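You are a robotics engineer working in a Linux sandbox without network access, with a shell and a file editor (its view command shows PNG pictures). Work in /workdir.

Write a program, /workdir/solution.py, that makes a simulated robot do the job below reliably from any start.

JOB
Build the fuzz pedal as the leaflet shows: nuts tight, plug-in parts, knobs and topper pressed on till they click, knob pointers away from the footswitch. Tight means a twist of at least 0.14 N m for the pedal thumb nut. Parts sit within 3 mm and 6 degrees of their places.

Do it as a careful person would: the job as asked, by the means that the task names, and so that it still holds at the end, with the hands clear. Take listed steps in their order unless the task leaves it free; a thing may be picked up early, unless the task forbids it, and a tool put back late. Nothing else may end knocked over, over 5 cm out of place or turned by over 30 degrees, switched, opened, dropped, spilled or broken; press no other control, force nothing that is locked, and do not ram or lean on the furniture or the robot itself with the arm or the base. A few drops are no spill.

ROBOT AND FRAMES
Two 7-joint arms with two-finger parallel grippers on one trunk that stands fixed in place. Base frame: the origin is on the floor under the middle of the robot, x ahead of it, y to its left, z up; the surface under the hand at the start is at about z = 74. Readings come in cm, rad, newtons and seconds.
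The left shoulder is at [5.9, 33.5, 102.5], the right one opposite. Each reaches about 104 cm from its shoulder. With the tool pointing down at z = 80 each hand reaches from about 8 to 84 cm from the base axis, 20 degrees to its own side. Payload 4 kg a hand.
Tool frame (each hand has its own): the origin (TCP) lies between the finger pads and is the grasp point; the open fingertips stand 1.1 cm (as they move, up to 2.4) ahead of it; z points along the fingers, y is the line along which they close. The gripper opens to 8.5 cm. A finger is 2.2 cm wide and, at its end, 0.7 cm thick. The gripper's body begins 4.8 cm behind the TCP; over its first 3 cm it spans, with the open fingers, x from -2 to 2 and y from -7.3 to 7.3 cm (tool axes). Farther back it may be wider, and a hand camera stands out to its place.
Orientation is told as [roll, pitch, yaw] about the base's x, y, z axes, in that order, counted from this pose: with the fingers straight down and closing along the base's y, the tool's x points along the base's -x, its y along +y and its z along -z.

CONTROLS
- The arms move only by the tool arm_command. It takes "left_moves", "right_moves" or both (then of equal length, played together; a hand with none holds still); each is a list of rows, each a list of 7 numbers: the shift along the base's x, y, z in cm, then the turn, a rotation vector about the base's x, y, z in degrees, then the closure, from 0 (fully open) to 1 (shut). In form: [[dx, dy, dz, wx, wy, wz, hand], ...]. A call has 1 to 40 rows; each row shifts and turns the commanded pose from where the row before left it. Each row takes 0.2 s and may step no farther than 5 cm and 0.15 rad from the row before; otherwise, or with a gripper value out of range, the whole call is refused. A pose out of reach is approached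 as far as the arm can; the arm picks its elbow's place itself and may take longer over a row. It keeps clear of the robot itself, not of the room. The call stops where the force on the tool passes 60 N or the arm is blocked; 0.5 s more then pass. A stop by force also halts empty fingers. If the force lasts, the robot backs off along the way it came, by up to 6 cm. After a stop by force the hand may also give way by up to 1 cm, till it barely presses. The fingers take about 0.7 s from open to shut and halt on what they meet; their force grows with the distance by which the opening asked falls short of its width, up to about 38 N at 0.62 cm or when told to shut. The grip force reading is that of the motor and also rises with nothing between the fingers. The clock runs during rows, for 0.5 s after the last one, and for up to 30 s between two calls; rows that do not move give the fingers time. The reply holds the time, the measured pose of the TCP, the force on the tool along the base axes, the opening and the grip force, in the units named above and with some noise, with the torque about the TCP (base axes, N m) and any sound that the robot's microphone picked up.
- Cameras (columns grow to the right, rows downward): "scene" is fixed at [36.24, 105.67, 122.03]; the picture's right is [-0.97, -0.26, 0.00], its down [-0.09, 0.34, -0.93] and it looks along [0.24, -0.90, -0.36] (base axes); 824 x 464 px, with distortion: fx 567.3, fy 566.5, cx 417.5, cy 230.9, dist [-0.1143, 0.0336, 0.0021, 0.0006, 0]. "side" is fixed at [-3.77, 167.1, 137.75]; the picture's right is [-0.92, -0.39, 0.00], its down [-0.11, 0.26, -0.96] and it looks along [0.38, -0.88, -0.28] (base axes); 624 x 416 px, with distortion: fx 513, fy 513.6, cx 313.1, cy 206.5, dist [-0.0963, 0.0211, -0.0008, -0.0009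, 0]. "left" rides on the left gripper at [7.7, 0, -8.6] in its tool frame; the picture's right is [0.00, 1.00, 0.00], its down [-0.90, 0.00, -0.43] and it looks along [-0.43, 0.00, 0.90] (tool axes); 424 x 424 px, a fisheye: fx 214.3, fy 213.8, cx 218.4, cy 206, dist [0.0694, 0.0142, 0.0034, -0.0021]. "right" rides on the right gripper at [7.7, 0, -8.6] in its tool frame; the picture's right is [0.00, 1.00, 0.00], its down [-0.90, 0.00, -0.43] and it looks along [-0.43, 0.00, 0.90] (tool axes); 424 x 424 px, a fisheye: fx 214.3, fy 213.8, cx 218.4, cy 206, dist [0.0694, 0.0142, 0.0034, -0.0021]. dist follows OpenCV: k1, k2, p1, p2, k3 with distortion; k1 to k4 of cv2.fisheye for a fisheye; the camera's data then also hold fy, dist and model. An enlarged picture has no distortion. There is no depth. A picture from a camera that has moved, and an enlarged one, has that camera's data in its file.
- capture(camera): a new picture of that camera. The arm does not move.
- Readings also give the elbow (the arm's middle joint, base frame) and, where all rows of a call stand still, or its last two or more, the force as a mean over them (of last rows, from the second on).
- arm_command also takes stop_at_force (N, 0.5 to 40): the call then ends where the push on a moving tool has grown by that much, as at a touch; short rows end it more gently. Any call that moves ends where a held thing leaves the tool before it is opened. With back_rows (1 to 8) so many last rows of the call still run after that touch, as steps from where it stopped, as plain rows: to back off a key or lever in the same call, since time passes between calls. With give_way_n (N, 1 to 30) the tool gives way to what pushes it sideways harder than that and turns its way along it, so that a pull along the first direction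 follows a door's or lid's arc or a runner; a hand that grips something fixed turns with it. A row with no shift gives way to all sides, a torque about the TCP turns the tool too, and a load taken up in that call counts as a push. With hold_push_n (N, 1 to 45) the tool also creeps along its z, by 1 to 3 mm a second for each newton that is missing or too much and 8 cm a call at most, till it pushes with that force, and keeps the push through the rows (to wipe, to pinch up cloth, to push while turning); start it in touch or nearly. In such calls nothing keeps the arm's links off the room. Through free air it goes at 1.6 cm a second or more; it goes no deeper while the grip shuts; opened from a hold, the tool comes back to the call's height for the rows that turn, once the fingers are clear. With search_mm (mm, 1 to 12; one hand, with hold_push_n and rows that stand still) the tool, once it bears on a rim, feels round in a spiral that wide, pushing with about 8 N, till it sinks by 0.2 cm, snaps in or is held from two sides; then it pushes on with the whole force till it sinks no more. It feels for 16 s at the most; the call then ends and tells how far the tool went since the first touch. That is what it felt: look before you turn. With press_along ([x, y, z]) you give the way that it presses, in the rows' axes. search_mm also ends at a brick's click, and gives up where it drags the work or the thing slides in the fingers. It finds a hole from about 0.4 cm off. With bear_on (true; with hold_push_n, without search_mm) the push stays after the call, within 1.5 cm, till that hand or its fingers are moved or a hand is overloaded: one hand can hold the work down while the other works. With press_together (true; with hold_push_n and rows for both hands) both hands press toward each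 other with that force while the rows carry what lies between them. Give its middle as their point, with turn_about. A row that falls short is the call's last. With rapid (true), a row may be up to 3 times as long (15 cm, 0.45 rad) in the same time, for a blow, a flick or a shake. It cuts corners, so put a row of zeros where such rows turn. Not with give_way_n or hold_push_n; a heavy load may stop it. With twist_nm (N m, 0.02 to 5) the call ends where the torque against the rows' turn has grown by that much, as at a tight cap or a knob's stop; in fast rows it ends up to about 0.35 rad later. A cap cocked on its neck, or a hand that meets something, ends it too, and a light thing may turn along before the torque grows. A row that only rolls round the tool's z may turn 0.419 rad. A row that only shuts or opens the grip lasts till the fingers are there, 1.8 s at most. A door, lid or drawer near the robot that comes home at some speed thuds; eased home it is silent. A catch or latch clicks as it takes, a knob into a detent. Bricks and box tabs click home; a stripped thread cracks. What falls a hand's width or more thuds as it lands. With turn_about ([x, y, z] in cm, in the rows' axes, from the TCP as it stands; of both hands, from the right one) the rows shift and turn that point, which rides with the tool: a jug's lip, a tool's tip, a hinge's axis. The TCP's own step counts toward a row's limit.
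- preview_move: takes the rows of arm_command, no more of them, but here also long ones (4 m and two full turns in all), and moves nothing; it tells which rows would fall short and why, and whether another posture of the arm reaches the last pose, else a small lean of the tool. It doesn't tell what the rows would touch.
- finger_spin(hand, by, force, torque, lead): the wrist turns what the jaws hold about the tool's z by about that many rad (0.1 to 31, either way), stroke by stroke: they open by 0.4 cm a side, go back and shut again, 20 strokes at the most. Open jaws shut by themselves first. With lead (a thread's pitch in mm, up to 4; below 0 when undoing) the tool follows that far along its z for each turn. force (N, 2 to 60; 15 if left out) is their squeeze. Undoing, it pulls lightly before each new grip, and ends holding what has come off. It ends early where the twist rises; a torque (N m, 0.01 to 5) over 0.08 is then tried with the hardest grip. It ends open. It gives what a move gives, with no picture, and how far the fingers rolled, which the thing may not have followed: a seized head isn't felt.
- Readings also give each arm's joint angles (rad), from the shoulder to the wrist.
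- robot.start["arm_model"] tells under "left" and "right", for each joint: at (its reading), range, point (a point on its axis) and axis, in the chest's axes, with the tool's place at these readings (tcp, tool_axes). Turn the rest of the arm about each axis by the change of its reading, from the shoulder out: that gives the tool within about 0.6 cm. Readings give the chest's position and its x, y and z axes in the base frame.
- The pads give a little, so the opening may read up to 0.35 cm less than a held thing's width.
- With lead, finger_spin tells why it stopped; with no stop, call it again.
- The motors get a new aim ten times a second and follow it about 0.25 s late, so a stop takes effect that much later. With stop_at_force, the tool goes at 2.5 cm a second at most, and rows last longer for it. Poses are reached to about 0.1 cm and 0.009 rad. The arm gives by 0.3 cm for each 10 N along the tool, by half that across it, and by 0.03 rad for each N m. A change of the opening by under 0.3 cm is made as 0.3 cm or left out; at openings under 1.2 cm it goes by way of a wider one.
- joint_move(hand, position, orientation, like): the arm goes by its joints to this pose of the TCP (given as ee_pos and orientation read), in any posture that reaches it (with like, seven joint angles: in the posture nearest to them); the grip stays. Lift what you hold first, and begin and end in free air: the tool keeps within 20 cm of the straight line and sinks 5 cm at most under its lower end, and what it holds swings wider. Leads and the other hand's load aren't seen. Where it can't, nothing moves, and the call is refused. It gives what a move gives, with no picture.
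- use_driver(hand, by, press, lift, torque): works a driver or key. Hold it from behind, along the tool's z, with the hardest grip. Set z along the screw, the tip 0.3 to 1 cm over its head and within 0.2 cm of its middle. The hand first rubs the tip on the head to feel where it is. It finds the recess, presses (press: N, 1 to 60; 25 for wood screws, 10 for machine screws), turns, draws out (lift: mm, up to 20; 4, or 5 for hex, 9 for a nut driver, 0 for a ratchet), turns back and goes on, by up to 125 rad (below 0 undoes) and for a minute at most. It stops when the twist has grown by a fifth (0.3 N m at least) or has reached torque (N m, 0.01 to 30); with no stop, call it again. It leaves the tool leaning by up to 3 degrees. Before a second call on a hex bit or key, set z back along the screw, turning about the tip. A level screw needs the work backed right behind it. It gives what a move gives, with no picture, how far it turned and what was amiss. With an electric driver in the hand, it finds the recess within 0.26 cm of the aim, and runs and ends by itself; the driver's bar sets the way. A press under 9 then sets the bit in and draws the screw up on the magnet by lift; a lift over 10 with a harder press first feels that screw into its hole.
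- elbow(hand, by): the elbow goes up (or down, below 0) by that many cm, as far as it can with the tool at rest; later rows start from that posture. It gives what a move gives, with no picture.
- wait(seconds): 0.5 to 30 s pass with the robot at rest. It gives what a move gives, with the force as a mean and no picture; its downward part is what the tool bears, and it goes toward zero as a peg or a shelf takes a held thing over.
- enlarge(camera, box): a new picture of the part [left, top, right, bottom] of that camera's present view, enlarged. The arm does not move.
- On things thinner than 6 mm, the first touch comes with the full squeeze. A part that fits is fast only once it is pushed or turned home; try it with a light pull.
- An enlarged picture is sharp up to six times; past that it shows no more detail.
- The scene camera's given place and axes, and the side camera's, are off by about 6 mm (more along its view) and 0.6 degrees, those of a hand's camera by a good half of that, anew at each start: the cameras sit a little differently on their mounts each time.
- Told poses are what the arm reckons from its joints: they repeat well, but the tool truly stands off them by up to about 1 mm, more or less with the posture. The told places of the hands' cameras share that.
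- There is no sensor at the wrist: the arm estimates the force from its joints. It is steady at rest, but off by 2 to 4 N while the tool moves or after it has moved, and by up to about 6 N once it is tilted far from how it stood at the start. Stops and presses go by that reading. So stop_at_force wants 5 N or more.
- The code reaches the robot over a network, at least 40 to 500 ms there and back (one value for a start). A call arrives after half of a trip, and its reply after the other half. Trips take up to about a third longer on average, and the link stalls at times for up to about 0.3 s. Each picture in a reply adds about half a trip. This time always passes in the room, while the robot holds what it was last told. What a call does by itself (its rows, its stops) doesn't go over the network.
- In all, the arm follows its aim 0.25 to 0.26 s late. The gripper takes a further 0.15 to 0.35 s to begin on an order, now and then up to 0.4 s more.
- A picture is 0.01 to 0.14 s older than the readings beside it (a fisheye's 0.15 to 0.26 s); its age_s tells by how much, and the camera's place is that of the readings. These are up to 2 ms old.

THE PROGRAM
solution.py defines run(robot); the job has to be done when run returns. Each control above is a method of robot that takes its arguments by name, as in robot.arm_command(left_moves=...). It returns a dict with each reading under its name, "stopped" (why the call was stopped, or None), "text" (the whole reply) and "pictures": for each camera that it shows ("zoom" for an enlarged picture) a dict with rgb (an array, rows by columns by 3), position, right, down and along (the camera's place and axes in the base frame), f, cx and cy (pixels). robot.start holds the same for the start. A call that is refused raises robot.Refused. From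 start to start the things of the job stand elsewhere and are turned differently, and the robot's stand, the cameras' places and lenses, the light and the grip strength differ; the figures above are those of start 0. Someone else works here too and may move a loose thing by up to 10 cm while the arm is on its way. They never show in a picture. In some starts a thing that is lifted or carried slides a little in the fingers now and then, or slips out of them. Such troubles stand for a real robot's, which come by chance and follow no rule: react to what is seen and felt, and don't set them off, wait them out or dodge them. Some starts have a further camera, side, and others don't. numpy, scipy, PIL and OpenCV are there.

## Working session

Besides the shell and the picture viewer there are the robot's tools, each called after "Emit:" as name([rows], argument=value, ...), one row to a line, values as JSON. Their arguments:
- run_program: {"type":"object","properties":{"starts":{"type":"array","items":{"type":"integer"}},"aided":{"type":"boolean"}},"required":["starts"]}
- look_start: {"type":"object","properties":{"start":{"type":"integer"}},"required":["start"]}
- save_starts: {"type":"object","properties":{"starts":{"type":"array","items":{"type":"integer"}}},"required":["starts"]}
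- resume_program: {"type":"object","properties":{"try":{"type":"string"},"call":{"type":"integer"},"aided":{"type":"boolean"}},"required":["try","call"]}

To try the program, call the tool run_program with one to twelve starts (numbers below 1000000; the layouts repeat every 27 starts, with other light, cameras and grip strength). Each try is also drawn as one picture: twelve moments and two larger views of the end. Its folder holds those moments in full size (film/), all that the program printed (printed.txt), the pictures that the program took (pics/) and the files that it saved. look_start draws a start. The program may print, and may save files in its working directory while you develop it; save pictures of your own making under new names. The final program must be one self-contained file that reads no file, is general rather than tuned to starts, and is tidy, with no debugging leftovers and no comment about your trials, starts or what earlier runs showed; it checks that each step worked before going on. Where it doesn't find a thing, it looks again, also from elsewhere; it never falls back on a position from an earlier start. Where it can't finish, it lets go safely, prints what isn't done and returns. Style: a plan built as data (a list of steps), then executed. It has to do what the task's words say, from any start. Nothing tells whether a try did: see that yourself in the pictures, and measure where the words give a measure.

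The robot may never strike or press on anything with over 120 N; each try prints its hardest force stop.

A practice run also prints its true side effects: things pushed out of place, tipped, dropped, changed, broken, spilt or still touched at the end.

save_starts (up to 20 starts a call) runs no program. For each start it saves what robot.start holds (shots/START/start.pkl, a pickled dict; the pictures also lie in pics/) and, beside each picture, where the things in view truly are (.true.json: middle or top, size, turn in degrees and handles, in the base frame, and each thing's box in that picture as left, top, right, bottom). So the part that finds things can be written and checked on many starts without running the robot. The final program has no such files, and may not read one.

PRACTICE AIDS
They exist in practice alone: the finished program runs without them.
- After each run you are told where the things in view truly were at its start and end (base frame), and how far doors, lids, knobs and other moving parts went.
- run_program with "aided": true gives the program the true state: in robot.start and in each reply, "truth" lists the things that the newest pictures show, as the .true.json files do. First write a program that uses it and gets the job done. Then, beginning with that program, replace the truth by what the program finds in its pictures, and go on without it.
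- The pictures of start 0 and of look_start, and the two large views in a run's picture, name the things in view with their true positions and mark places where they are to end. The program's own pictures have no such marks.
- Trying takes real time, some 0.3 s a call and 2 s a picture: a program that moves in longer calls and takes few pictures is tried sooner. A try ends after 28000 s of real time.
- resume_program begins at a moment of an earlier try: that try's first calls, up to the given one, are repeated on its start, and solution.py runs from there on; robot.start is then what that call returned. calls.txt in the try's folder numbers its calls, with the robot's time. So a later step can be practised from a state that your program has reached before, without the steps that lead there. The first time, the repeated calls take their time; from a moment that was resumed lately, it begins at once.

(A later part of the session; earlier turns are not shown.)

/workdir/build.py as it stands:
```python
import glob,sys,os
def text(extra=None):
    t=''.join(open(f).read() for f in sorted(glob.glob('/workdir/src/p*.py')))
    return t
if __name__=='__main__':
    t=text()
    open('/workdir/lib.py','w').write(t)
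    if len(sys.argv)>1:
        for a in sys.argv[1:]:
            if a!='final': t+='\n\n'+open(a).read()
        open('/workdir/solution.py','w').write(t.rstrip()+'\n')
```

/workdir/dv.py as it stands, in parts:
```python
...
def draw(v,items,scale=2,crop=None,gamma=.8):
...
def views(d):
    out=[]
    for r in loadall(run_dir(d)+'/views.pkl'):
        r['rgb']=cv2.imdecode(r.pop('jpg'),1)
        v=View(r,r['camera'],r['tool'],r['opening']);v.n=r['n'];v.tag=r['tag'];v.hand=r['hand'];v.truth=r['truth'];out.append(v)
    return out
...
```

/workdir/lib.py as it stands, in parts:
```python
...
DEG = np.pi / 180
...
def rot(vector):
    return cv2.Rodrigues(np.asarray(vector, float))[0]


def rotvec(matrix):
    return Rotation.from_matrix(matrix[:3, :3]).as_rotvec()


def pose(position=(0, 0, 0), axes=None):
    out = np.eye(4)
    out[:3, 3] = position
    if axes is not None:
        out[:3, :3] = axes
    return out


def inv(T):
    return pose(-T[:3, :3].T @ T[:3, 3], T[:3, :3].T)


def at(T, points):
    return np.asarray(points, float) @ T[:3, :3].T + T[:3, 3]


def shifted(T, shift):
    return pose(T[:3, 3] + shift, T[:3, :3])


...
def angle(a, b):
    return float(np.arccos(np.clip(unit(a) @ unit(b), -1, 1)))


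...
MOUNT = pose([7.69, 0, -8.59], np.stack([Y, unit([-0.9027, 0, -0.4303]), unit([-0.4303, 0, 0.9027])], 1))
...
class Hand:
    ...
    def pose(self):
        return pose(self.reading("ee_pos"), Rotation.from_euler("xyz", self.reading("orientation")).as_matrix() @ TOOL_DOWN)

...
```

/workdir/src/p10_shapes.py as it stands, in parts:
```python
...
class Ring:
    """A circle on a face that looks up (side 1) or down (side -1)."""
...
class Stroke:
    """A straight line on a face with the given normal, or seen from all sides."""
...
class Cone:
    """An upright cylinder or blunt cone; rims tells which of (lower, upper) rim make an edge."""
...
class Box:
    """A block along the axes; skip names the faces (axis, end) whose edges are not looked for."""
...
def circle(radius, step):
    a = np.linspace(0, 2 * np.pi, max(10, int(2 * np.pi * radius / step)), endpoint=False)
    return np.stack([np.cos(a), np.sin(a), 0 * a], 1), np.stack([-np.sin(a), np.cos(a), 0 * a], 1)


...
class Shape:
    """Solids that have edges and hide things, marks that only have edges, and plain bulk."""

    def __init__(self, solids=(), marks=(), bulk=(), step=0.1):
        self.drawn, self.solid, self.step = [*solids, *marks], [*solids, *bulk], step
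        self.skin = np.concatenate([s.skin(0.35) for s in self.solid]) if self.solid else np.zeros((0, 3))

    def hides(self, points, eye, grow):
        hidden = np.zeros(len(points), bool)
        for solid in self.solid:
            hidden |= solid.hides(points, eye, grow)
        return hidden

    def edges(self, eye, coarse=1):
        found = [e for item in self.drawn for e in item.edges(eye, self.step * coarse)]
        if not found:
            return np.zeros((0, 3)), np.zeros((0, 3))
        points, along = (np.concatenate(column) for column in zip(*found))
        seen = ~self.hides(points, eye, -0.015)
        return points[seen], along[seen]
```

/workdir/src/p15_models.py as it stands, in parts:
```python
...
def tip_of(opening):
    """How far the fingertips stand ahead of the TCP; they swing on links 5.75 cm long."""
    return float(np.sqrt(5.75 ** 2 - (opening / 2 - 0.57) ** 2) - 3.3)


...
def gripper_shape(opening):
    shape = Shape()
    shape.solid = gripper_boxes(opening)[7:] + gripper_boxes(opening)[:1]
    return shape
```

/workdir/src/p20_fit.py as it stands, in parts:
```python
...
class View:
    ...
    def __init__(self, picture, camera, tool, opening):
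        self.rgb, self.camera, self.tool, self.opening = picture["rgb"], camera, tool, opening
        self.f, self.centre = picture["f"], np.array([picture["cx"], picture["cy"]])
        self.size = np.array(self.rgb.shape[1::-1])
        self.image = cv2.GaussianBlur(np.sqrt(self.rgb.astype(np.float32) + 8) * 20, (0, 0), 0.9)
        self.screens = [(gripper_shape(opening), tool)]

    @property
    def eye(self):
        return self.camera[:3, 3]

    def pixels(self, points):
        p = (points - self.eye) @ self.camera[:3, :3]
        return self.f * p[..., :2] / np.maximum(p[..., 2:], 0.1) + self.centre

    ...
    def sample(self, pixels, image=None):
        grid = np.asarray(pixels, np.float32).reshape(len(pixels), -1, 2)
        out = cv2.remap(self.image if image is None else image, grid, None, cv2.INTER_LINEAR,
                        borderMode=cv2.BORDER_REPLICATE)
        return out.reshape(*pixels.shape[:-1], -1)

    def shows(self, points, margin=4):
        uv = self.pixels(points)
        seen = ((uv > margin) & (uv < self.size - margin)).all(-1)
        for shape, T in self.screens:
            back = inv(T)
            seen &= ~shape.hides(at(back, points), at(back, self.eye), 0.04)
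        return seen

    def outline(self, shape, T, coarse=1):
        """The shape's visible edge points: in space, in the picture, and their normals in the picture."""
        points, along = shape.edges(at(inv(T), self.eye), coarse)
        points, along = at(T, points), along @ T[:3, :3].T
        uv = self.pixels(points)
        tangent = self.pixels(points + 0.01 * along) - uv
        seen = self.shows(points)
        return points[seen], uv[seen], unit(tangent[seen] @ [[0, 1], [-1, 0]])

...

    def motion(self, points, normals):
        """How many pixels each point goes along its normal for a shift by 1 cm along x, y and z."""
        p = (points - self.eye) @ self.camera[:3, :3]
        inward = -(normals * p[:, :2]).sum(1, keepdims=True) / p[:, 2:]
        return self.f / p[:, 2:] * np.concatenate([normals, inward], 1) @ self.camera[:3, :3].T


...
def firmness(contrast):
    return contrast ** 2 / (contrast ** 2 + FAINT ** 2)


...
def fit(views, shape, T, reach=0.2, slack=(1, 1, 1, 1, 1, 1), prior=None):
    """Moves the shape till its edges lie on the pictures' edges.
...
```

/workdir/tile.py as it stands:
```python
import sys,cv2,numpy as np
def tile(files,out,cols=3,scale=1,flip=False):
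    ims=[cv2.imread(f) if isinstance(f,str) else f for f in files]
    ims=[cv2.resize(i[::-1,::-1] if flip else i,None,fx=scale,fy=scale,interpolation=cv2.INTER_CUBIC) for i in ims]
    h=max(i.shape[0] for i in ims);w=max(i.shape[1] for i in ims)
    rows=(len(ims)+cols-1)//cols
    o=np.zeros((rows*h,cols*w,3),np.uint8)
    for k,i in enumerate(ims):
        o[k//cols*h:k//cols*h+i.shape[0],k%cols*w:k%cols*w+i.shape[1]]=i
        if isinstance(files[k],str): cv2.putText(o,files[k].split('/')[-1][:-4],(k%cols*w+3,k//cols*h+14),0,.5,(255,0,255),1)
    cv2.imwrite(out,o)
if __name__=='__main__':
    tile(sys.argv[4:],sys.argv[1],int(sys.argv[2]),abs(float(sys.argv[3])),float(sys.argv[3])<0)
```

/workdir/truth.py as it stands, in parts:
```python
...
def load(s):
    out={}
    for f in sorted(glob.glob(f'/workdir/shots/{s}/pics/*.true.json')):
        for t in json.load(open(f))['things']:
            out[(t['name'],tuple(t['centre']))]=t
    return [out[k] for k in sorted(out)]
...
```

View /workdir/pics/b.png

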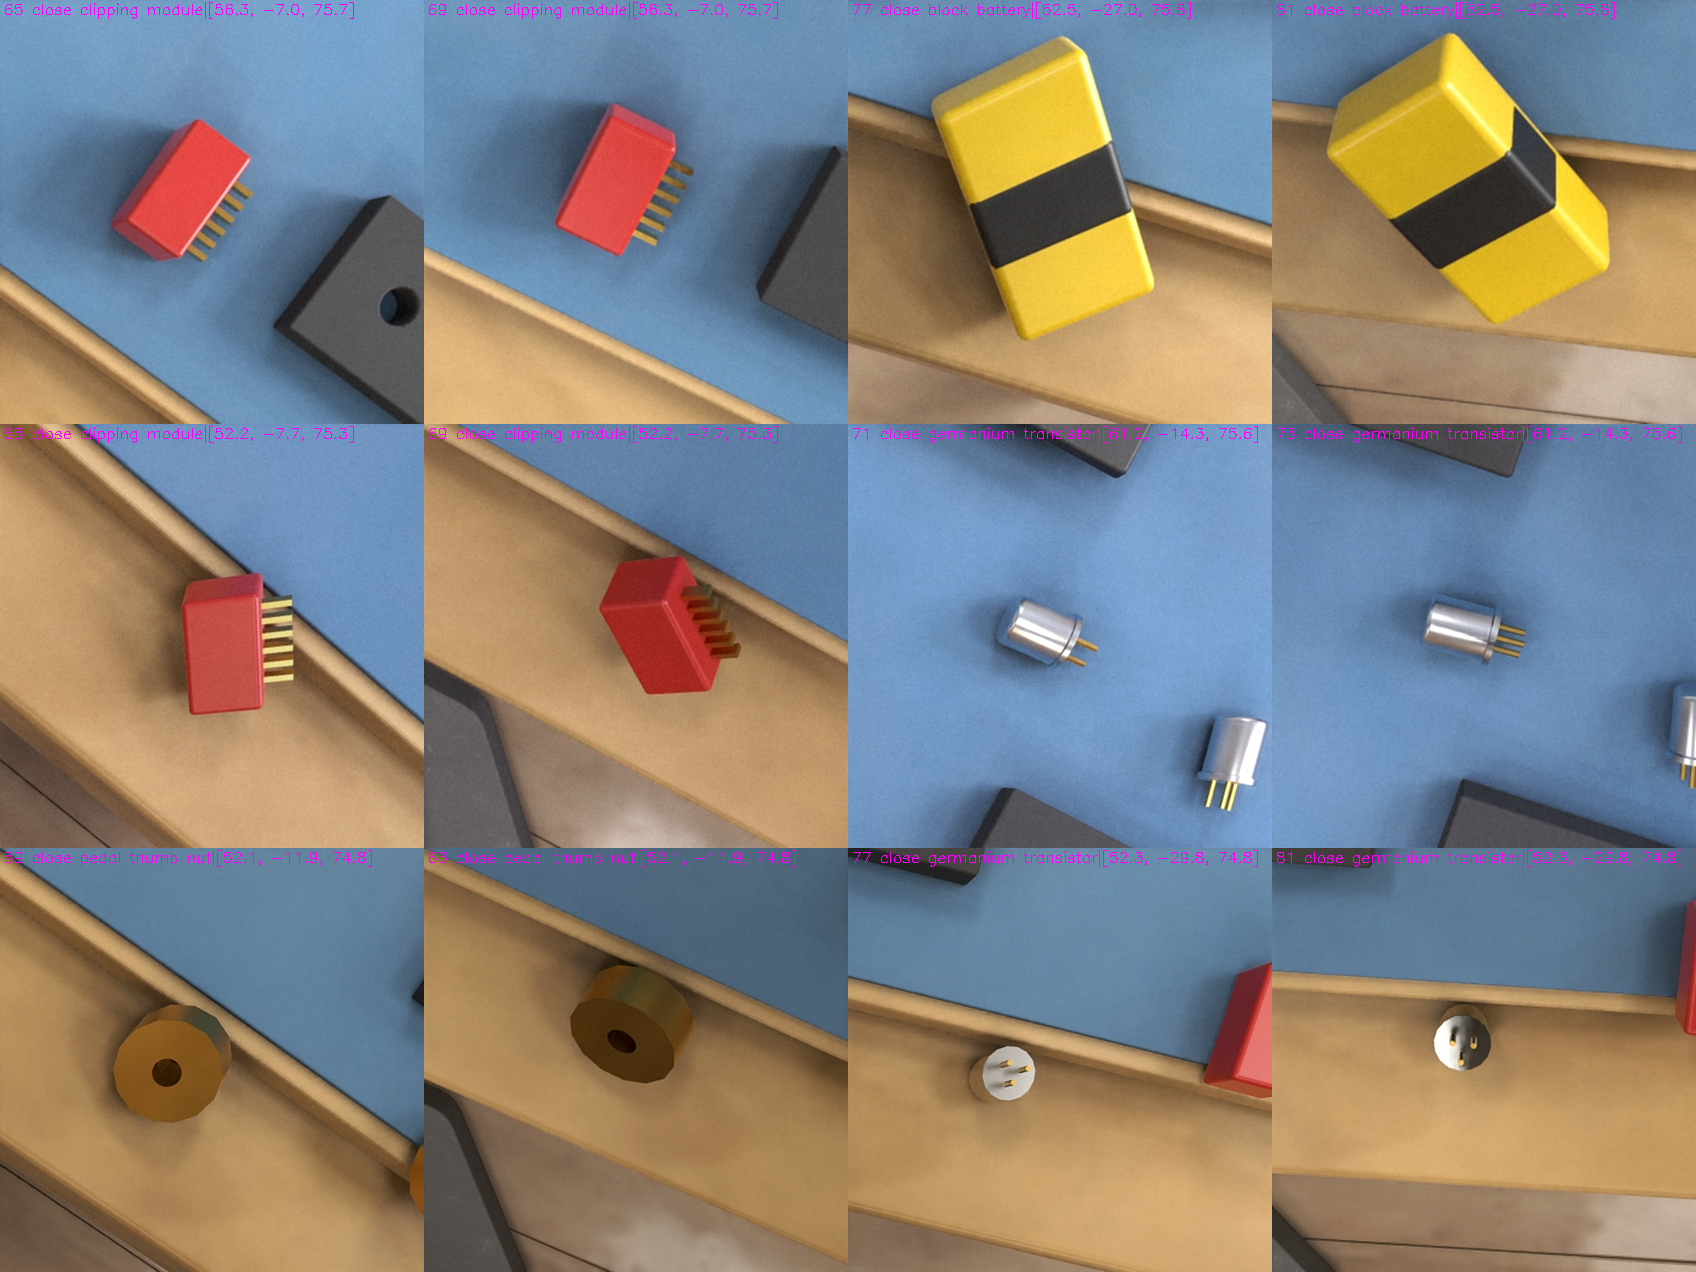

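```bash
cd /workdir && python3 tile.py pics/b.png 4 1 runs/006_start0/{reda,redb,teala,tealb,topa,topb,bar1a,bar2a,frameA,frameB,faceA,boardB}.png
```

```text
(no output)
```

View /workdir/pics/b.png

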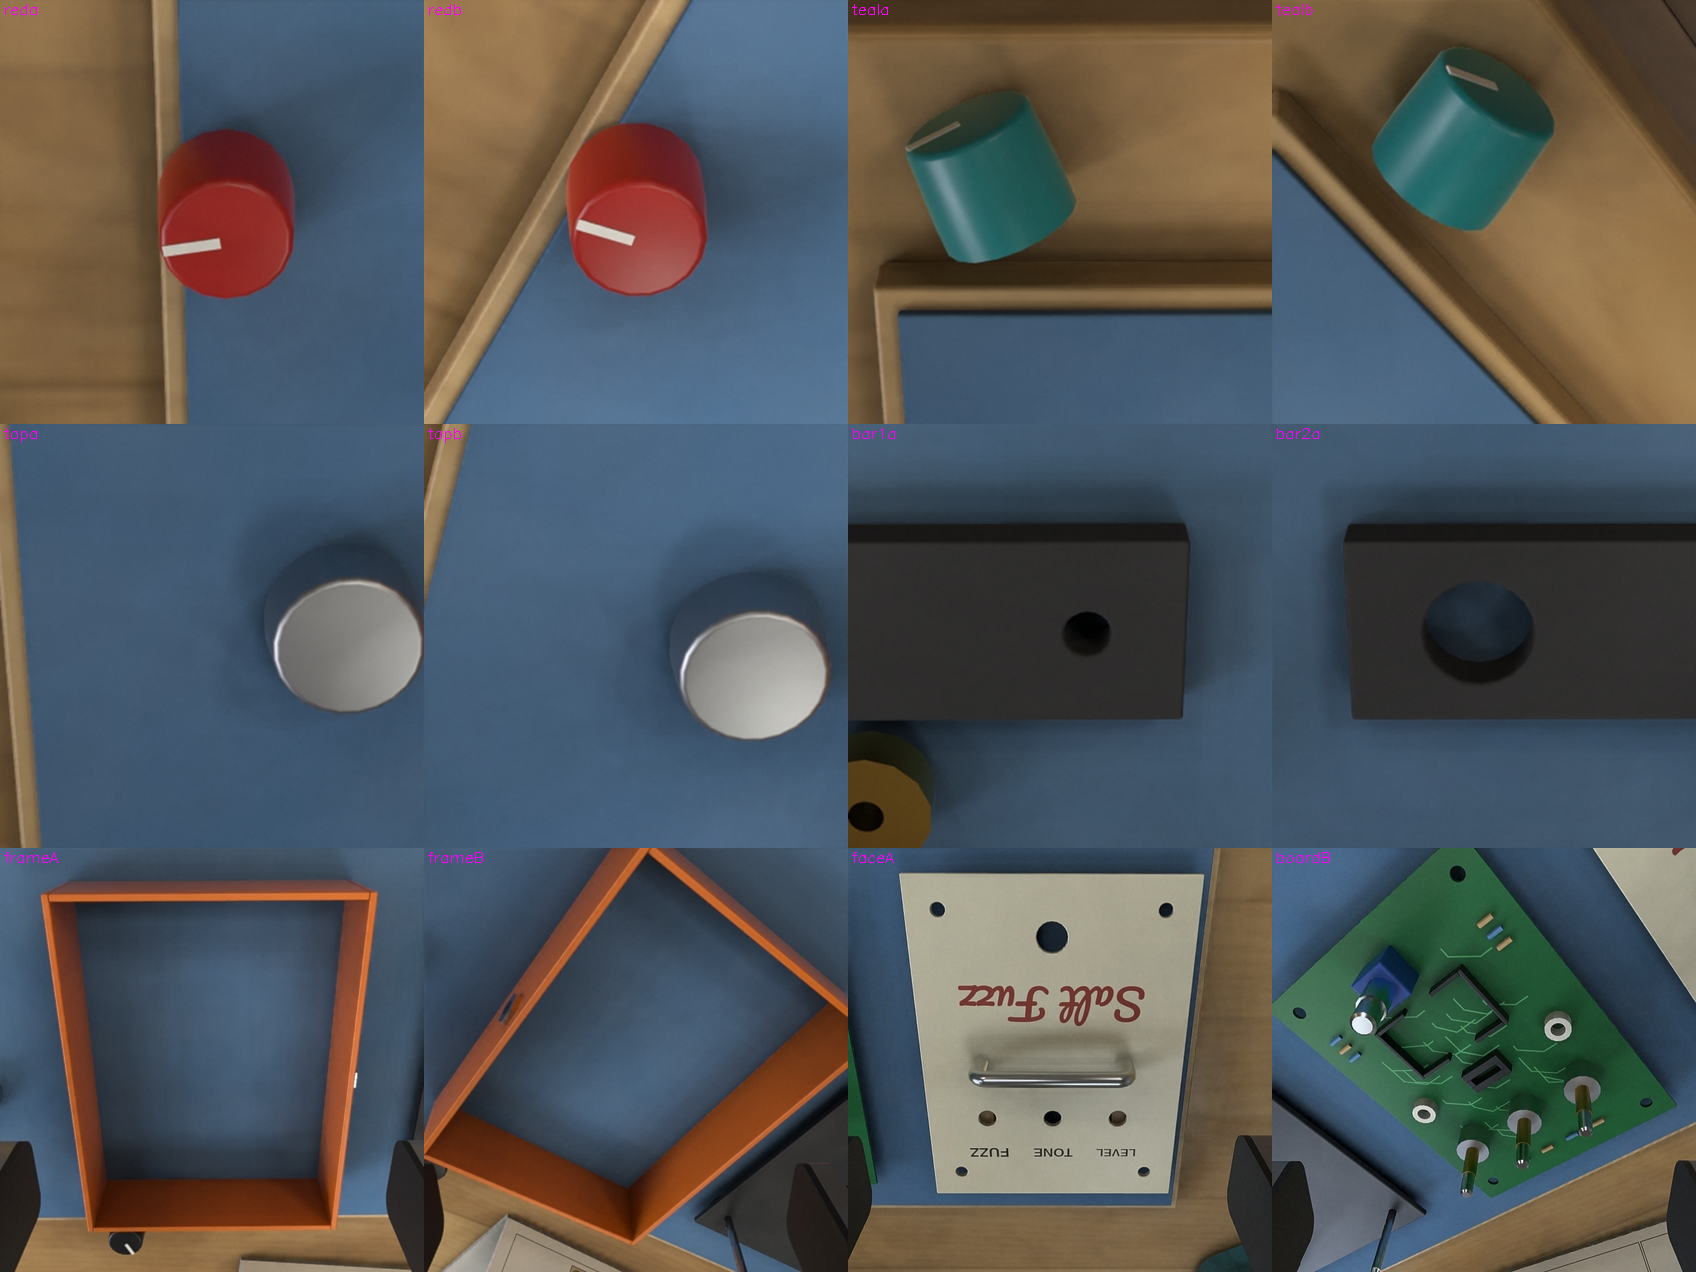

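```bash
cd /workdir && python3 -c "
from tile import tile
import cv2
tile([cv2.imread(f'shots/{s}/pics/000_right.png')[:300] for s in range(27)],'pics/b.png',7,.58)
"
```

```text
(no output)
```

View /workdir/pics/b.png

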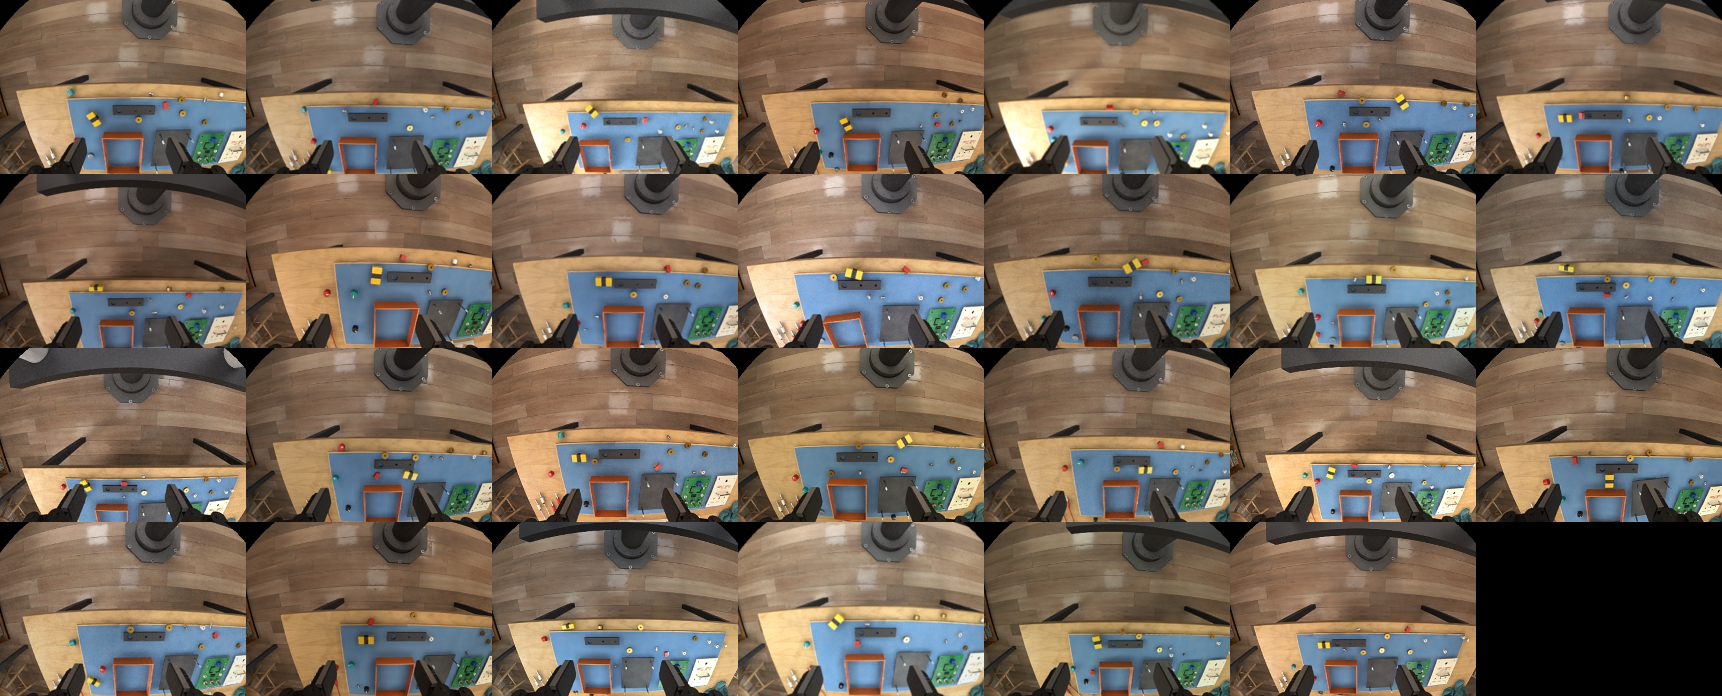

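```bash
cd /workdir
python3 - <<'EOF'
import re
s=open('src/p10_shapes.py').read()
s=s.replace('''    """Solids that have edges and hide things, marks that only have edges, and plain bulk."""

    def __init__(self, solids=(), marks=(), bulk=(), step=0.1):
        self.drawn, self.solid, self.step = [*solids, *marks], [*solids, *bulk], step
''','''    """Solids that have edges and hide things, marks that only have edges, and plain bulk.

    Hints are edges whose place is known only roughly.
    """

    def __init__(self, solids=(), marks=(), bulk=(), hints=(), step=0.1):
        self.drawn, self.solid, self.hints, self.step = [*solids, *marks], [*solids, *bulk], list(hints), step
''')
s=s.replace('''    def edges(self, eye, coarse=1):
        found = [e for item in self.drawn for e in item.edges(eye, self.step * coarse)]
''','''    def edges(self, eye, rough=False):
        items, step = (self.drawn + self.hints, 2 * self.step) if rough else (self.drawn, self.step)
        found = [e for item in items for e in item.edges(eye, step)]
''')
open('src/p10_shapes.py','w').write(s)
s=open('src/p20_fit.py').read()
s=s.replace("def outline(self, shape, T, coarse=1):","def outline(self, shape, T, rough=False):").replace("shape.edges(at(inv(T), self.eye), coarse)","shape.edges(at(inv(T), self.eye), rough)")
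s=s.replace('''        self.screens = [(gripper_shape(opening), tool)]
''','''        self.screens = [(gripper_shape(opening), tool)]
        self.edge_maps = {}
''')
s=s.replace('''    def motion(self, points, normals):''','''    def edge_map(self, radius):
        """For eight directions of the normal, how firm an edge lies within radius pixels of each pixel."""
        radius = int(np.clip(round(radius), 1, 12))
        if radius not in self.edge_maps:
            gx, gy = (cv2.Sobel(self.image, cv2.CV_32F, *order, scale=1 / 8) for order in ((1, 0), (0, 1)))
            xx, xy, yy = (cv2.blur((a * b).sum(2), (3, 3)) for a, b in ((gx, gx), (gx, gy), (gy, gy)))
            disc = cv2.getStructuringElement(cv2.MORPH_ELLIPSE, (radius | 1, radius | 1))
            layers = []
            for a in np.arange(8) * np.pi / 4:
                lead = np.maximum((xx - yy) * np.cos(a) + 2 * xy * np.sin(a) - 0.3 * (xx + yy), 0) / 0.7
                firm = cv2.dilate(firmness(np.sqrt(lead)).astype(np.float32), disc)
                layers.append(255 * cv2.GaussianBlur(firm, (0, 0), radius / 2))
            self.edge_maps = {radius: np.array(layers, np.uint8)}
        return self.edge_maps[radius]

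    def motion(self, points, normals):''')
s+='''

def lattice(xy, z, step):
    """Shifts of up to xy sideways and z upward or downward."""
    ranges = [np.arange(-int(r / step), int(r / step) + 1) * step for r in (xy, xy, z)]
    return np.stack(np.meshgrid(*ranges), -1).reshape(-1, 3)


def scan(views, shape, poses, shifts, tolerance):
    """Tries each pose with each shift; gives for each pose its best score and place, the best first."""
    shapes = shape if isinstance(shape, list) else [shape] * len(views)
    middle = poses[0][:3, 3]
    tables = []
    for view in views:
        moves = np.round(view.pixels(middle + shifts) - view.pixels(middle)).astype(int).clip(-200, 200)
        pad = int(abs(moves).max())
        edges = np.pad(view.edge_map(tolerance * view.f / np.linalg.norm(view.eye - middle)), ((0, 0), (pad, pad), (pad, pad)))
        moves, which = np.unique(moves @ [1, edges.shape[2]], return_inverse=True)
        tables.append((edges, pad, moves, which))
    found = []
    for T in poses:
        total, count = np.zeros(len(shifts)), 4
        for view, shape, (edges, pad, moves, which) in zip(views, shapes, tables):
            _, uv, normals = view.outline(shape, T, rough=True)
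            layer = np.round(np.arctan2(normals[:, 1], normals[:, 0]) * 8 / np.pi).astype(int) % 8
            index = np.ravel_multi_index((layer, *(np.round(uv).astype(int) + pad).T[::-1]), edges.shape)
            total += edges.ravel()[index[:, None] + moves].sum(0, dtype=np.uint32)[which]
            count += len(uv)
        found.append((total.max() / count / 255, shifted(T, shifts[total.argmax()])))
    return sorted(found, key=lambda entry: -entry[0])
'''
open('src/p20_fit.py','w').write(s)
s=open('src/p15_models.py').read()
s+='''

def pad_marks(opening):
    """The lines of the two finger pads that the hand's camera sees."""
    tip, marks = tip_of(opening), []
    for s in (-1, 1):
        y = s * opening / 2
        marks += [Stroke((x, y + s * d, tip - 3.6), (x, y + s * d, tip - 0.7)) for x, d in ((1.1, 0.149), (1.1, 0.657), (-1.1, 0))]
        marks += [Stroke((1.1, y + s * 0.25, tip - 3.747), (1.1, y + s * 0.6, tip - 3.747)),
                  Stroke((1, y + s * 0.05, tip - 0.194), (1, y + s * 0.55, tip - 0.194))]
    return Shape(marks=marks, step=0.015)


# ---------------------------------------------------------------------------- the parts

POSTS = [(7, 5), (7, -5), (-7, 5), (-7, -5)]
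POTS = [(3.6, 3.4), (3.6, 0), (3.6, -3.4)]
SOCKETS = [(0.6, 4.2), (0.6, -4.2)]
MODULE_SOCKET, CRADLE, FOOTSWITCH = (0.6, 0), (-2.6, 0), (-5.8, 0)
UNDERSIDE = [(2, 0)]


@dataclass(eq=False)
class Kind:
    """A sort of part. same lists the half turns that leave it as it was; round ones also spin freely."""
    name: str
    shape: Shape
    colours: tuple
    same: tuple = ()
    round: bool = False


def washer(radius, bore):
    return Shape([Cone(radius, -0.6, 0.6)], [Ring(bore, 0.6), Ring(bore, -0.6, side=-1)])


def transistor_shape():
    legs = [Stroke((*xy, -0.68), (*xy, -1.08)) for xy in 0.2 * circle(0.2, 1)[0][::2, :2]]
    return Shape([Cone(0.45, -0.48, 0.58, rims=(False, True)), Cone(0.5, -0.6, -0.48, sides=False)], hints=legs, step=0.06)


def module_shape():
    pins = [Stroke((0, y, -0.7), (0, y, -1.12)) for y in np.linspace(-0.7, 0.7, 8)]
    return Shape([Box((-0.59, 0.59), (-1.09, 1.09), (-0.64, 0.64))], hints=pins, step=0.08)


def battery_shape():
    band = []
    for y, s in itertools.product((-0.65, 0.65), (-1, 1)):
        band += [Stroke((-1.2, y, s * 0.85), (1.2, y, s * 0.85), s * Z), Stroke((s * 1.3, y, -0.75), (s * 1.3, y, 0.75), s * X)]
    return Shape([Box((-1.27, 1.27), (-2.37, 2.37), (-0.82, 0.82))], band)


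def knob_shape():
    return Shape([Cone(1.08, -0.9, 0.88, top=0.97)], [Ring(0.32, -0.9, side=-1)])


def base_shape():
    posts = [Cone(0.24, 0.3, 5.15, xy, rims=(False, False)) for xy in POSTS]
    return Shape([Box((-8.5, 8.5), (-6.5, 6.5), (-0.3, 0), UNDERSIDE)] + posts, step=0.12)


def board_shape():
    (x, _), (c, _), (f, _) = MODULE_SOCKET, CRADLE, FOOTSWITCH
    solids = [Box((-8.1, 8.1), (-6.1, 6.1), (-0.16, 0), UNDERSIDE), Box((f - 0.9, f + 0.9), (-0.9, 0.9), (0, 1.8)),
              Box((x - 0.6, x + 0.6), (-1.1, 1.1), (0, 0.6), UNDERSIDE), Cone(0.5, 3.4, 4.4, FOOTSWITCH, rims=(False, False))]
    solids += [Cone(0.6, 0, 0.6, xy, rims=(False, True), sides=False) for xy in SOCKETS]
    solids += [Cone(0.85, 0, 1.3, xy, rims=(False, True), sides=False) for xy in POTS]
    solids += [Cone(0.3, 3.1, 4.15, xy, rims=(False, False)) for xy in POTS]
    marks = [Ring(0.3, 0, xy) for xy in POSTS] + [Ring(0.3, 0.6, xy) for xy in SOCKETS]
    bulk = [Cone(0.35, 1.3, 3.1, xy) for xy in POTS] + [Cone(0.6, 1.8, 3.4, FOOTSWITCH)]
    for s in (-1, 1):
        bulk += [Box((c - 1.6, c + 1.6), (s * 2.5, s * 2.7), (0, 0.6))]
        bulk += [Box((c + t * 1.4, c + t * 1.6), (s * 0.8, s * 2.7), (0, 0.6)) for t in (-1, 1)]
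    return Shape(solids, marks, bulk, step=0.12)


def frame_shape():
    walls, marks = [], []
    for s in (-1, 1):
        walls += [Box((-8.5, 8.5), (s * 6.25, s * 6.5), (0, 4)), Box((s * 8.25, s * 8.5), (-6.5, 6.5), (0, 4))]
        for x, y, z, inward in ((8.5, 6.5, 4, 0), (8.25, 6.25, 4, 0), (8.5, 6.5, 0, -1), (8.25, 6.25, 0, 1)):
            marks += [Stroke((-x, s * y, z), (x, s * y, z), -s * inward * Y if inward else Z),
                      Stroke((s * x, -y, z), (s * x, y, z), -s * inward * X if inward else Z)]
    return Shape(marks=marks, bulk=walls, step=0.12)


def face_shape():
    holes = [Ring(0.3, 0, xy) for xy in POSTS] + [Ring(0.45, 0, xy) for xy in POTS] + [Ring(0.7, 0, FOOTSWITCH)]
    handle = [Box((0.15, 0.85), (-3.8, 3.8), (1.7, 2.4))] + [Cone(0.35, 0, 1.7, (0.5, y)) for y in (-3.5, 3.5)]
    return Shape([Box((-8.5, 8.5), (-6.5, 6.5), (-0.2, 0), UNDERSIDE)], holes, handle, step=0.12)


def holder_shape():
    return Shape([Box((-1.5, 1.5), (-6.3, 6.3), (-0.7, 0), UNDERSIDE)], step=0.12)


SPACER = Kind("spacer", washer(0.7, 0.3), ("pale",), (X,), True)
NUT = Kind("thumb nut", washer(1.02, 0.28), ("gold",), (X,), True)
TRANSISTOR = Kind("transistor", transistor_shape(), (), (), True)
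MODULE = Kind("module", module_shape(), ("red",), (Z,))
BATTERY = Kind("battery", battery_shape(), ("gold", "dark"), (X, Y, Z))
TOPPER = Kind("topper", Shape([Cone(1.25, -0.6, 0.6, top=1.12)], [Ring(0.52, -0.6, side=-1)]), (), (), True)
BLACK_KNOB, TEAL_KNOB, RED_KNOB = (Kind(f"{name} knob", knob_shape(), (colour,), (), True)
                                   for name, colour in (("black", "dark"), ("teal", "teal"), ("red", "red")))
BASE = Kind("base", base_shape(), ("dark",), (Z,))
BOARD = Kind("circuit board", board_shape(), ("green",))
FRAME = Kind("wall frame", frame_shape(), ("orange",), (Z,))
FACE = Kind("face plate", face_shape(), ("pale",))
HOLDER = Kind("holder", holder_shape(), ("dark",), (Z,))
SMALL_KINDS = [SPACER, NUT, TRANSISTOR, MODULE, BATTERY, TOPPER, BLACK_KNOB, TEAL_KNOB, RED_KNOB]
'''
open('src/p15_models.py','w').write(s)
EOF
python3 build.py
cat > t13.py <<'EOF'
from dv import *
import time
ref=pickle.load(open('ref.pkl','rb'))
for s in(0,2,10,20):
  A=[v for v in views(f'runs/016_start{s}') if v.tag=='finger']
  for h in('left','right'):
    V=[v for v in A if v.hand==h][1:]
    for v in V:v.camera=MOUNT;v.screens=[]
    t=time.time();sh=[pad_marks(v.opening) for v in V]
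    sc,T=scan(V,sh,[np.eye(4)],lattice(1.0,1.2,.07),.05)[0]
    r=fit(V,sh,T,.12,(.5,.5,.5,.012,.012,.012),np.eye(4))
    e=inv(r.pose)@MOUNT@inv(ref[s,h]);print(s,h,round(sc,2),T[:3,3],r.pose[:3,3],'err',e[:3,3],at(e,[0,0,12])-[0,0,12],rotvec(e)/DEG,round(r.score,2),round(time.time()-t,2))
EOF
python3 t13.py
```

```text
0 left 0.78 [-0.07 -0.28  0.42] [ 0.122 -0.281  0.319] err [ 0.054 -0.005  0.054] [ 0.033 -0.003  0.054] [-0.011 -0.099  0.031] 0.94 0.08
0 right 0.68 [-0.98 -0.07  1.05] [-0.897 -0.071  0.965] err [ 0.713  0.017 -0.404] [ 0.739  0.053 -0.404] [-0.172  0.122  0.411] 0.24 0.06
2 left 0.75 [ 0.98 -0.21 -0.42] [ 0.955 -0.159 -0.368] err [-0.582 -0.121  0.287] [-0.563 -0.066  0.286] [-0.261  0.094  0.095] 0.27 0.08
2 right 0.82 [ 0.84  0.14 -0.49] [ 0.792  0.09  -0.373] err [-0.584  0.076  0.748] [-0.589  0.099  0.748] [-0.109 -0.021 -0.31 ] 0.32 0.06
10 left 0.88 [-0.63  0.    0.63] [-0.808 -0.066  0.856] err [ 0.696  0.034 -0.728] [ 0.705  0.09  -0.728] [-0.268  0.041 -0.063] 0.27 0.08
10 right 0.77 [-0.42  0.14  0.84] [-0.548  0.168  0.834] err [ 0.771 -0.039 -1.197] [ 0.758 -0.05  -1.197] [ 0.052 -0.062 -0.233] 0.31 0.06
20 left 0.78 [-0.91  0.    0.91] [-0.694  0.021  0.665] err [ 0.741 -0.018 -0.959] [ 0.782 -0.109 -0.96 ] [ 0.433  0.194 -0.441] 0.24 0.06
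20 right 0.66 [ 0.91 -0.14 -0.91] [ 0.728 -0.15  -0.489] err [-0.676 -0.003  1.091] [-0.546 -0.016  1.09 ] [ 0.061  0.621 -0.221] 0.29 0.06
```

```bash
cd /workdir && sed -i 's/sc,T=scan(V,sh,\[np.eye(4)\],lattice(1.0,1.2,.07),.05)\[0\]/sc,T=scan(V,sh,[pose(d*unit(MOUNT[:3,3])) for d in np.arange(-1.2,1.2,.08)],lattice(.9,0,.04)@rot(turn_between(Z,-MOUNT[:3,3])).T,.05)[0]/' t13.py && python3 t13.py
```

```text
0 left 0.85 [ 0.108 -0.32   0.419] [ 0.122 -0.281  0.319] err [ 0.054 -0.005  0.054] [ 0.033 -0.003  0.054] [-0.011 -0.099  0.031] 0.94 0.1
0 right 0.88 [-0.188 -0.04   0.69 ] [-0.1   -0.048  0.536] err [-0.084 -0.01   0.024] [-0.048  0.021  0.024] [-0.147  0.172 -0.007] 0.83 0.1
2 left 0.84 [ 0.362 -0.28  -0.105] [ 0.388 -0.241 -0.161] err [-0.015 -0.041  0.08 ] [-0.014 -0.008  0.079] [-0.154  0.009  0.027] 0.91 0.09
2 right 0.89 [0.114 0.2   0.532] [0.189 0.168 0.343] err [0.02  0.001 0.033] [0.027 0.012 0.033] [-0.055  0.035 -0.175] 0.91 0.09
10 left 0.9 [-0.107  0.     0.119] [-0.116 -0.001  0.097] err [ 0.005 -0.034  0.03 ] [0.003 0.005 0.03 ] [-0.183 -0.005 -0.052] 0.92 0.1
10 right 0.89 [ 0.231  0.16  -0.438] [ 0.209  0.13  -0.38 ] err [0.013 0.004 0.016] [-0.004  0.018  0.016] [-0.066 -0.081  0.11 ] 0.89 0.1
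20 left 0.87 [ 0.094  0.    -0.345] [ 0.072 -0.009 -0.302] err [-0.025  0.019  0.008] [ 0.039 -0.011  0.008] [0.143 0.305 0.009] 0.92 0.1
20 right 0.85 [-0.01 -0.2   0.85] [ 0.06  -0.166  0.635] err [-0.01   0.013 -0.035] [ 0.029 -0.005 -0.035] [ 0.086  0.189 -0.144] 0.94 0.1
```

```bash
cd /workdir && cat > src/p22_recognise.py <<'EOF'


# ---------------------------------------------------------------------------- telling what a thing is

def colour_masks(rgb):
    hsv = cv2.cvtColor(np.atleast_3d(rgb).astype(np.float32).reshape(len(rgb), -1, 3) / 255, cv2.COLOR_RGB2HSV)
    hue, rich, bright = np.moveaxis(hsv.reshape(rgb.shape), -1, 0)

    def hues(low, high):
        return (hue - low) % 360 < high - low

    return {"red": hues(-25, 12) & (rich > 0.42), "orange": hues(8, 30) & (rich > 0.66),
            "gold": hues(25, 75) & ((rich > 0.6) | (bright > 0.93) & (hue > 44)),
            "wood": hues(20, 50) & (rich > 0.27) & (rich < 0.68), "green": hues(95, 160) & (rich > 0.25),
            "teal": hues(155, 194) & (rich > 0.3), "blue": hues(194, 230) & (rich > 0.27),
            "pale": (rich < 0.27) & (bright > 0.45), "dark": (bright < 0.2) | (rich < 0.27) & (bright < 0.5)}


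def colour_share(views, kind, T):
    """How much of a part's outline is filled with its own colours."""
    if not kind.colours:
        return 1.0
    shares = []
    for view in views:
        points = at(T, 0.8 * kind.shape.skin)
        points = points[view.shows(points)]
        if len(points):
            masks = colour_masks(view.sample(view.pixels(points), view.rgb))
            shares.append(np.any([masks[c] for c in kind.colours], 0).mean())
    return float(np.mean(shares)) if shares else 0.0


def attitudes(kind):
    """Ways to be turned, some 18 degrees apart, leaving out those that look the same."""
    found = []
    for tilt in np.arange(0, 91 if kind.same and kind.round else 181, 18) * DEG:
        yaws = np.linspace(0, 2 * np.pi, max(1, round(22 * np.sin(tilt))), endpoint=False)
        rolls = [0] if kind.round else np.arange(0, 180, 18) * DEG
        if tilt < 91 * DEG or len(kind.same) < 2:
            found += [rot(yaw * Z) @ rot(tilt * Y) @ rot(roll * Z) for yaw in yaws for roll in rolls]
    return found


def settle(views, kind, T, reach=0.2):
    """Fits a small part from a rough pose; the score also counts its hints and colours."""
    slack = (1, 1, 1, 0.5, 0.5, 0.5)
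    result = fit(views, kind.shape, fit(views, kind.shape, T, reach, slack).pose, 0.08, slack)
    rough = scan(views, kind.shape, [result.pose], np.zeros((1, 3)), 0.07)[0][0]
    result.score = (result.score + rough) / 2 * min(1, 0.4 + 1.5 * colour_share(views, kind, result.pose))
    return result


def recognise(views, place, kinds, leeway=1.0):
    """The kind and the fit of the small part near a place."""
    around = place + lattice(leeway, 0, 0.15)
    seen = colour_masks(np.concatenate([v.sample(v.pixels(around), v.rgb) for v in views]))
    starts = []
    for kind in kinds:
        if not kind.colours or seen[kind.colours[0]].mean() > 0.08:
            poses = [pose(place, axes) for axes in attitudes(kind)]
            found = scan(views, kind.shape, poses, lattice(leeway, 0.95, 0.13), 0.16)
            starts += [(kind, T) for _, T in found[:4]]
    fits = [(kind, settle(views, kind, T)) for kind, T in starts]
    return sorted(fits, key=lambda entry: -entry[1].score)
EOF
python3 build.py
cat > t14.py <<'EOF'
from dv import *
import time,sys
ref=pickle.load(open('ref.pkl','rb'))
ims=[]
for s in map(int,sys.argv[1:]):
  A=[v for v in views(f'runs/016_start{s}') if v.tag.startswith('close')]
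  tr={str(t['centre']):t for t in pickle.load(open(f'runs/016_start{s}/truth.pkl','rb'))}
  for i in range(0,len(A),3):
    V=A[i:i+3]
    for v in V:v.camera=v.tool@ref[s,v.hand]
    t=tr[V[0].tag.split('|')[1]];c=np.array(t['centre']);t0=time.time()
    F=recognise(V,np.array([c[0]+.3,c[1]-.3,75.2]),SMALL_KINDS)
    k,r=F[0];o=[(a.name,round(b.score,2)) for a,b in F if a is not k][:1]
    o2=[round(b.score,2) for a,b in F if a is k and abs(b.pose[:3,2]@r.pose[:3,2]-1)>.1][:1]
    print(s,t['name'][-8:],t['tilt'],'|',k.name,'%.2f'%r.score,(r.pose[:3,3]-c).round(2),round(angle(r.pose[:3,2],Z)/DEG),'col %.2f'%colour_share(V,k,r.pose),o,o2,'%.1fs'%(time.time()-t0))
    ims.append(draw(V[0],[(k.shape,r.pose)],1,crop=280))
tile(ims,'pics/a.png',6)
EOF
python3 t14.py 0 2 10 20
```

```text
0 humb nut 0 | thumb nut 0.70 [0.08 0.   0.04] 3 col 0.90 [('topper', np.float64(0.46))] [] 6.2s
0 humb nut 0 | thumb nut 0.72 [0.13 0.   0.16] 4 col 0.95 [('topper', np.float64(0.42))] [] 6.2s
0 g module 90 | module 0.73 [ 0.22 -0.25  0.  ] 91 col 1.00 [('topper', np.float64(0.45))] [np.float64(0.68)] 7.0s
0 ansistor 90 | transistor 0.58 [ 0.01 -0.25 -0.24] 84 col 1.00 [('spacer', np.float64(0.37))] [] 1.8s
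0 humb nut 0 | thumb nut 0.71 [0.11 0.01 0.11] 3 col 0.87 [('topper', np.float64(0.46))] [] 6.4s
0  battery 0 | battery 0.68 [ 0.1  -0.03  0.07] 2 col 0.98 [('topper', np.float64(0.41))] [np.float64(0.43)] 6.1s
0 ansistor 90 | transistor 0.61 [ 0.12 -0.02  0.05] 90 col 1.00 [('topper', np.float64(0.34))] [] 2.4s
0 humb nut 0 | thumb nut 0.77 [-0.11 -0.06  0.18] 1 col 0.74 [('topper', np.float64(0.45))] [] 6.4s
0 d spacer 90 | spacer 0.86 [-0.12 -0.08  0.16] 90 col 0.99 [('transistor', np.float64(0.45))] [np.float64(0.86)] 1.7s
0 d spacer 0 | spacer 0.93 [-0.1  -0.07  0.12] 0 col 0.89 [('transistor', np.float64(0.44))] [] 2.3s
0 d spacer 0 | spacer 0.81 [-0.09 -0.06 -0.03] 0 col 0.85 [('transistor', np.float64(0.44))] [] 2.5s
0 d spacer 0 | spacer 0.86 [-0.02 -0.07  0.17] 0 col 0.90 [('transistor', np.float64(0.45))] [] 1.8s
2 d spacer 0 | spacer 0.86 [-0.03  0.01 -0.03] 0 col 0.94 [('transistor', np.float64(0.46))] [] 7.0s
2 g module 90 | module 0.78 [-0.03  0.28  0.02] 90 col 0.99 [('topper', np.float64(0.56))] [np.float64(0.74)] 7.3s
2 humb nut 0 | thumb nut 0.78 [-0.04  0.03  0.06] 1 col 0.87 [('topper', np.float64(0.47))] [] 6.3s
2  battery 23 | battery 0.73 [-0.02  0.04  0.01] 21 col 0.98 [('topper', np.float64(0.45))] [] 6.2s
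2 humb nut 0 | thumb nut 0.72 [-0.05 -0.    0.13] 3 col 0.89 [('topper', np.float64(0.46))] [] 6.4s
2 ansistor 90 | transistor 0.54 [ 0.19 -0.13  0.07] 92 col 1.00 [('spacer', np.float64(0.37))] [] 2.6s
2 ansistor 90 | transistor 0.54 [-0.27 -0.14 -0.03] 89 col 1.00 [('spacer', np.float64(0.36))] [] 1.9s
2 humb nut 0 | thumb nut 0.75 [-0.03 -0.01  0.1 ] 1 col 0.89 [('topper', np.float64(0.46))] [] 7.7s
2 humb nut 0 | thumb nut 0.74 [-0.05 -0.03  0.13] 4 col 0.89 [('topper', np.float64(0.47))] [] 7.6s
2 d spacer 0 | spacer 0.77 [-0.03 -0.02  0.09] 2 col 0.92 [('transistor', np.float64(0.45))] [] 7.6s
2 d spacer 0 | spacer 0.84 [-0.03 -0.03  0.11] 0 col 0.93 [('transistor', np.float64(0.45))] [] 7.5s
2 d spacer 0 | spacer 0.78 [-0.02 -0.06  0.1 ] 0 col 0.90 [('transistor', np.float64(0.44))] [] 6.8s
10 d spacer 0 | spacer 0.72 [-0.01 -0.1  -0.03] 0 col 0.94 [('transistor', np.float64(0.44))] [] 2.9s
10 g module 116 | module 0.71 [-0.12  0.14 -0.13] 114 col 0.97 [('topper', np.float64(0.51))] [np.float64(0.66)] 8.4s
10 ansistor 90 | transistor 0.59 [-0.03  0.16 -0.15] 94 col 1.00 [('spacer', np.float64(0.41))] [] 2.2s
10 ansistor 90 | transistor 0.55 [ 0.22  0.05 -0.11] 90 col 1.00 [('spacer', np.float64(0.36))] [] 2.1s
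10  battery 0 | battery 0.73 [-0.02 -0.04  0.02] 2 col 0.83 [('topper', np.float64(0.44))] [] 8.1s
10 humb nut 0 | thumb nut 0.62 [-0.06 -0.07  0.  ] 3 col 0.86 [('topper', np.float64(0.48))] [] 10.4s
10 humb nut 0 | thumb nut 0.75 [-0.02 -0.04  0.11] 3 col 0.81 [('topper', np.float64(0.48))] [] 10.7s
10 humb nut 0 | thumb nut 0.75 [-0.01 -0.02  0.06] 3 col 0.82 [('topper', np.float64(0.47))] [] 10.6s
10 humb nut 0 | thumb nut 0.74 [-0.01 -0.02  0.11] 2 col 0.83 [('topper', np.float64(0.46))] [] 9.9s
10 d spacer 0 | spacer 0.87 [ 0.02 -0.04  0.1 ] 0 col 0.97 [('transistor', np.float64(0.44))] [] 2.8s
10 d spacer 0 | spacer 0.91 [ 0.01 -0.05  0.07] 0 col 0.96 [('transistor', np.float64(0.43))] [] 2.8s
10 d spacer 0 | spacer 0.88 [0.06 0.01 0.06] 0 col 0.92 [('transistor', np.float64(0.44))] [] 2.9s
20 humb nut 39 | thumb nut 0.73 [-0.01 -0.03 -0.01] 38 col 0.88 [('topper', np.float64(0.52))] [np.float64(0.42)] 9.5s
20 humb nut 0 | thumb nut 0.77 [ 0.02 -0.01  0.01] 3 col 0.97 [('topper', np.float64(0.43))] [] 9.6s
20  battery 0 | battery 0.73 [-0.04 -0.07  0.05] 2 col 0.98 [('topper', np.float64(0.37))] [] 10.3s
20 ansistor 180 | transistor 0.76 [ 0.02 -0.02 -0.2 ] 180 col 1.00 [('spacer', np.float64(0.37))] [np.float64(0.56)] 2.8s
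20 g module 90 | module 0.77 [-0.01  0.18 -0.06] 92 col 0.99 [('topper', np.float64(0.52))] [np.float64(0.75)] 10.6s
20 humb nut 0 | thumb nut 0.73 [ 0.   -0.01 -0.02] 3 col 0.79 [('topper', np.float64(0.43))] [] 9.3s
20 humb nut 0 | thumb nut 0.74 [-0.03 -0.03  0.03] 2 col 0.75 [('topper', np.float64(0.46))] [] 10.2s
20 d spacer 0 | spacer 0.92 [-0.02 -0.03 -0.04] 0 col 0.86 [('transistor', np.float64(0.43))] [] 4.0s
20 ansistor 90 | transistor 0.59 [-0.21 -0.02 -0.06] 90 col 1.00 [('spacer', np.float64(0.28))] [] 3.8s
20 d spacer 0 | spacer 0.81 [ 0.02 -0.03  0.02] 0 col 0.90 [('transistor', np.float64(0.43))] [] 10.0s
20 d spacer 90 | spacer 0.74 [-0.06  0.01  0.04] 90 col 0.99 [('transistor', np.float64(0.44))] [np.float64(0.74)] 2.5s
20 d spacer 0 | spacer 0.90 [-0.01 -0.03 -0.03] 0 col 0.83 [('transistor', np.float64(0.44))] [] 2.7s
```

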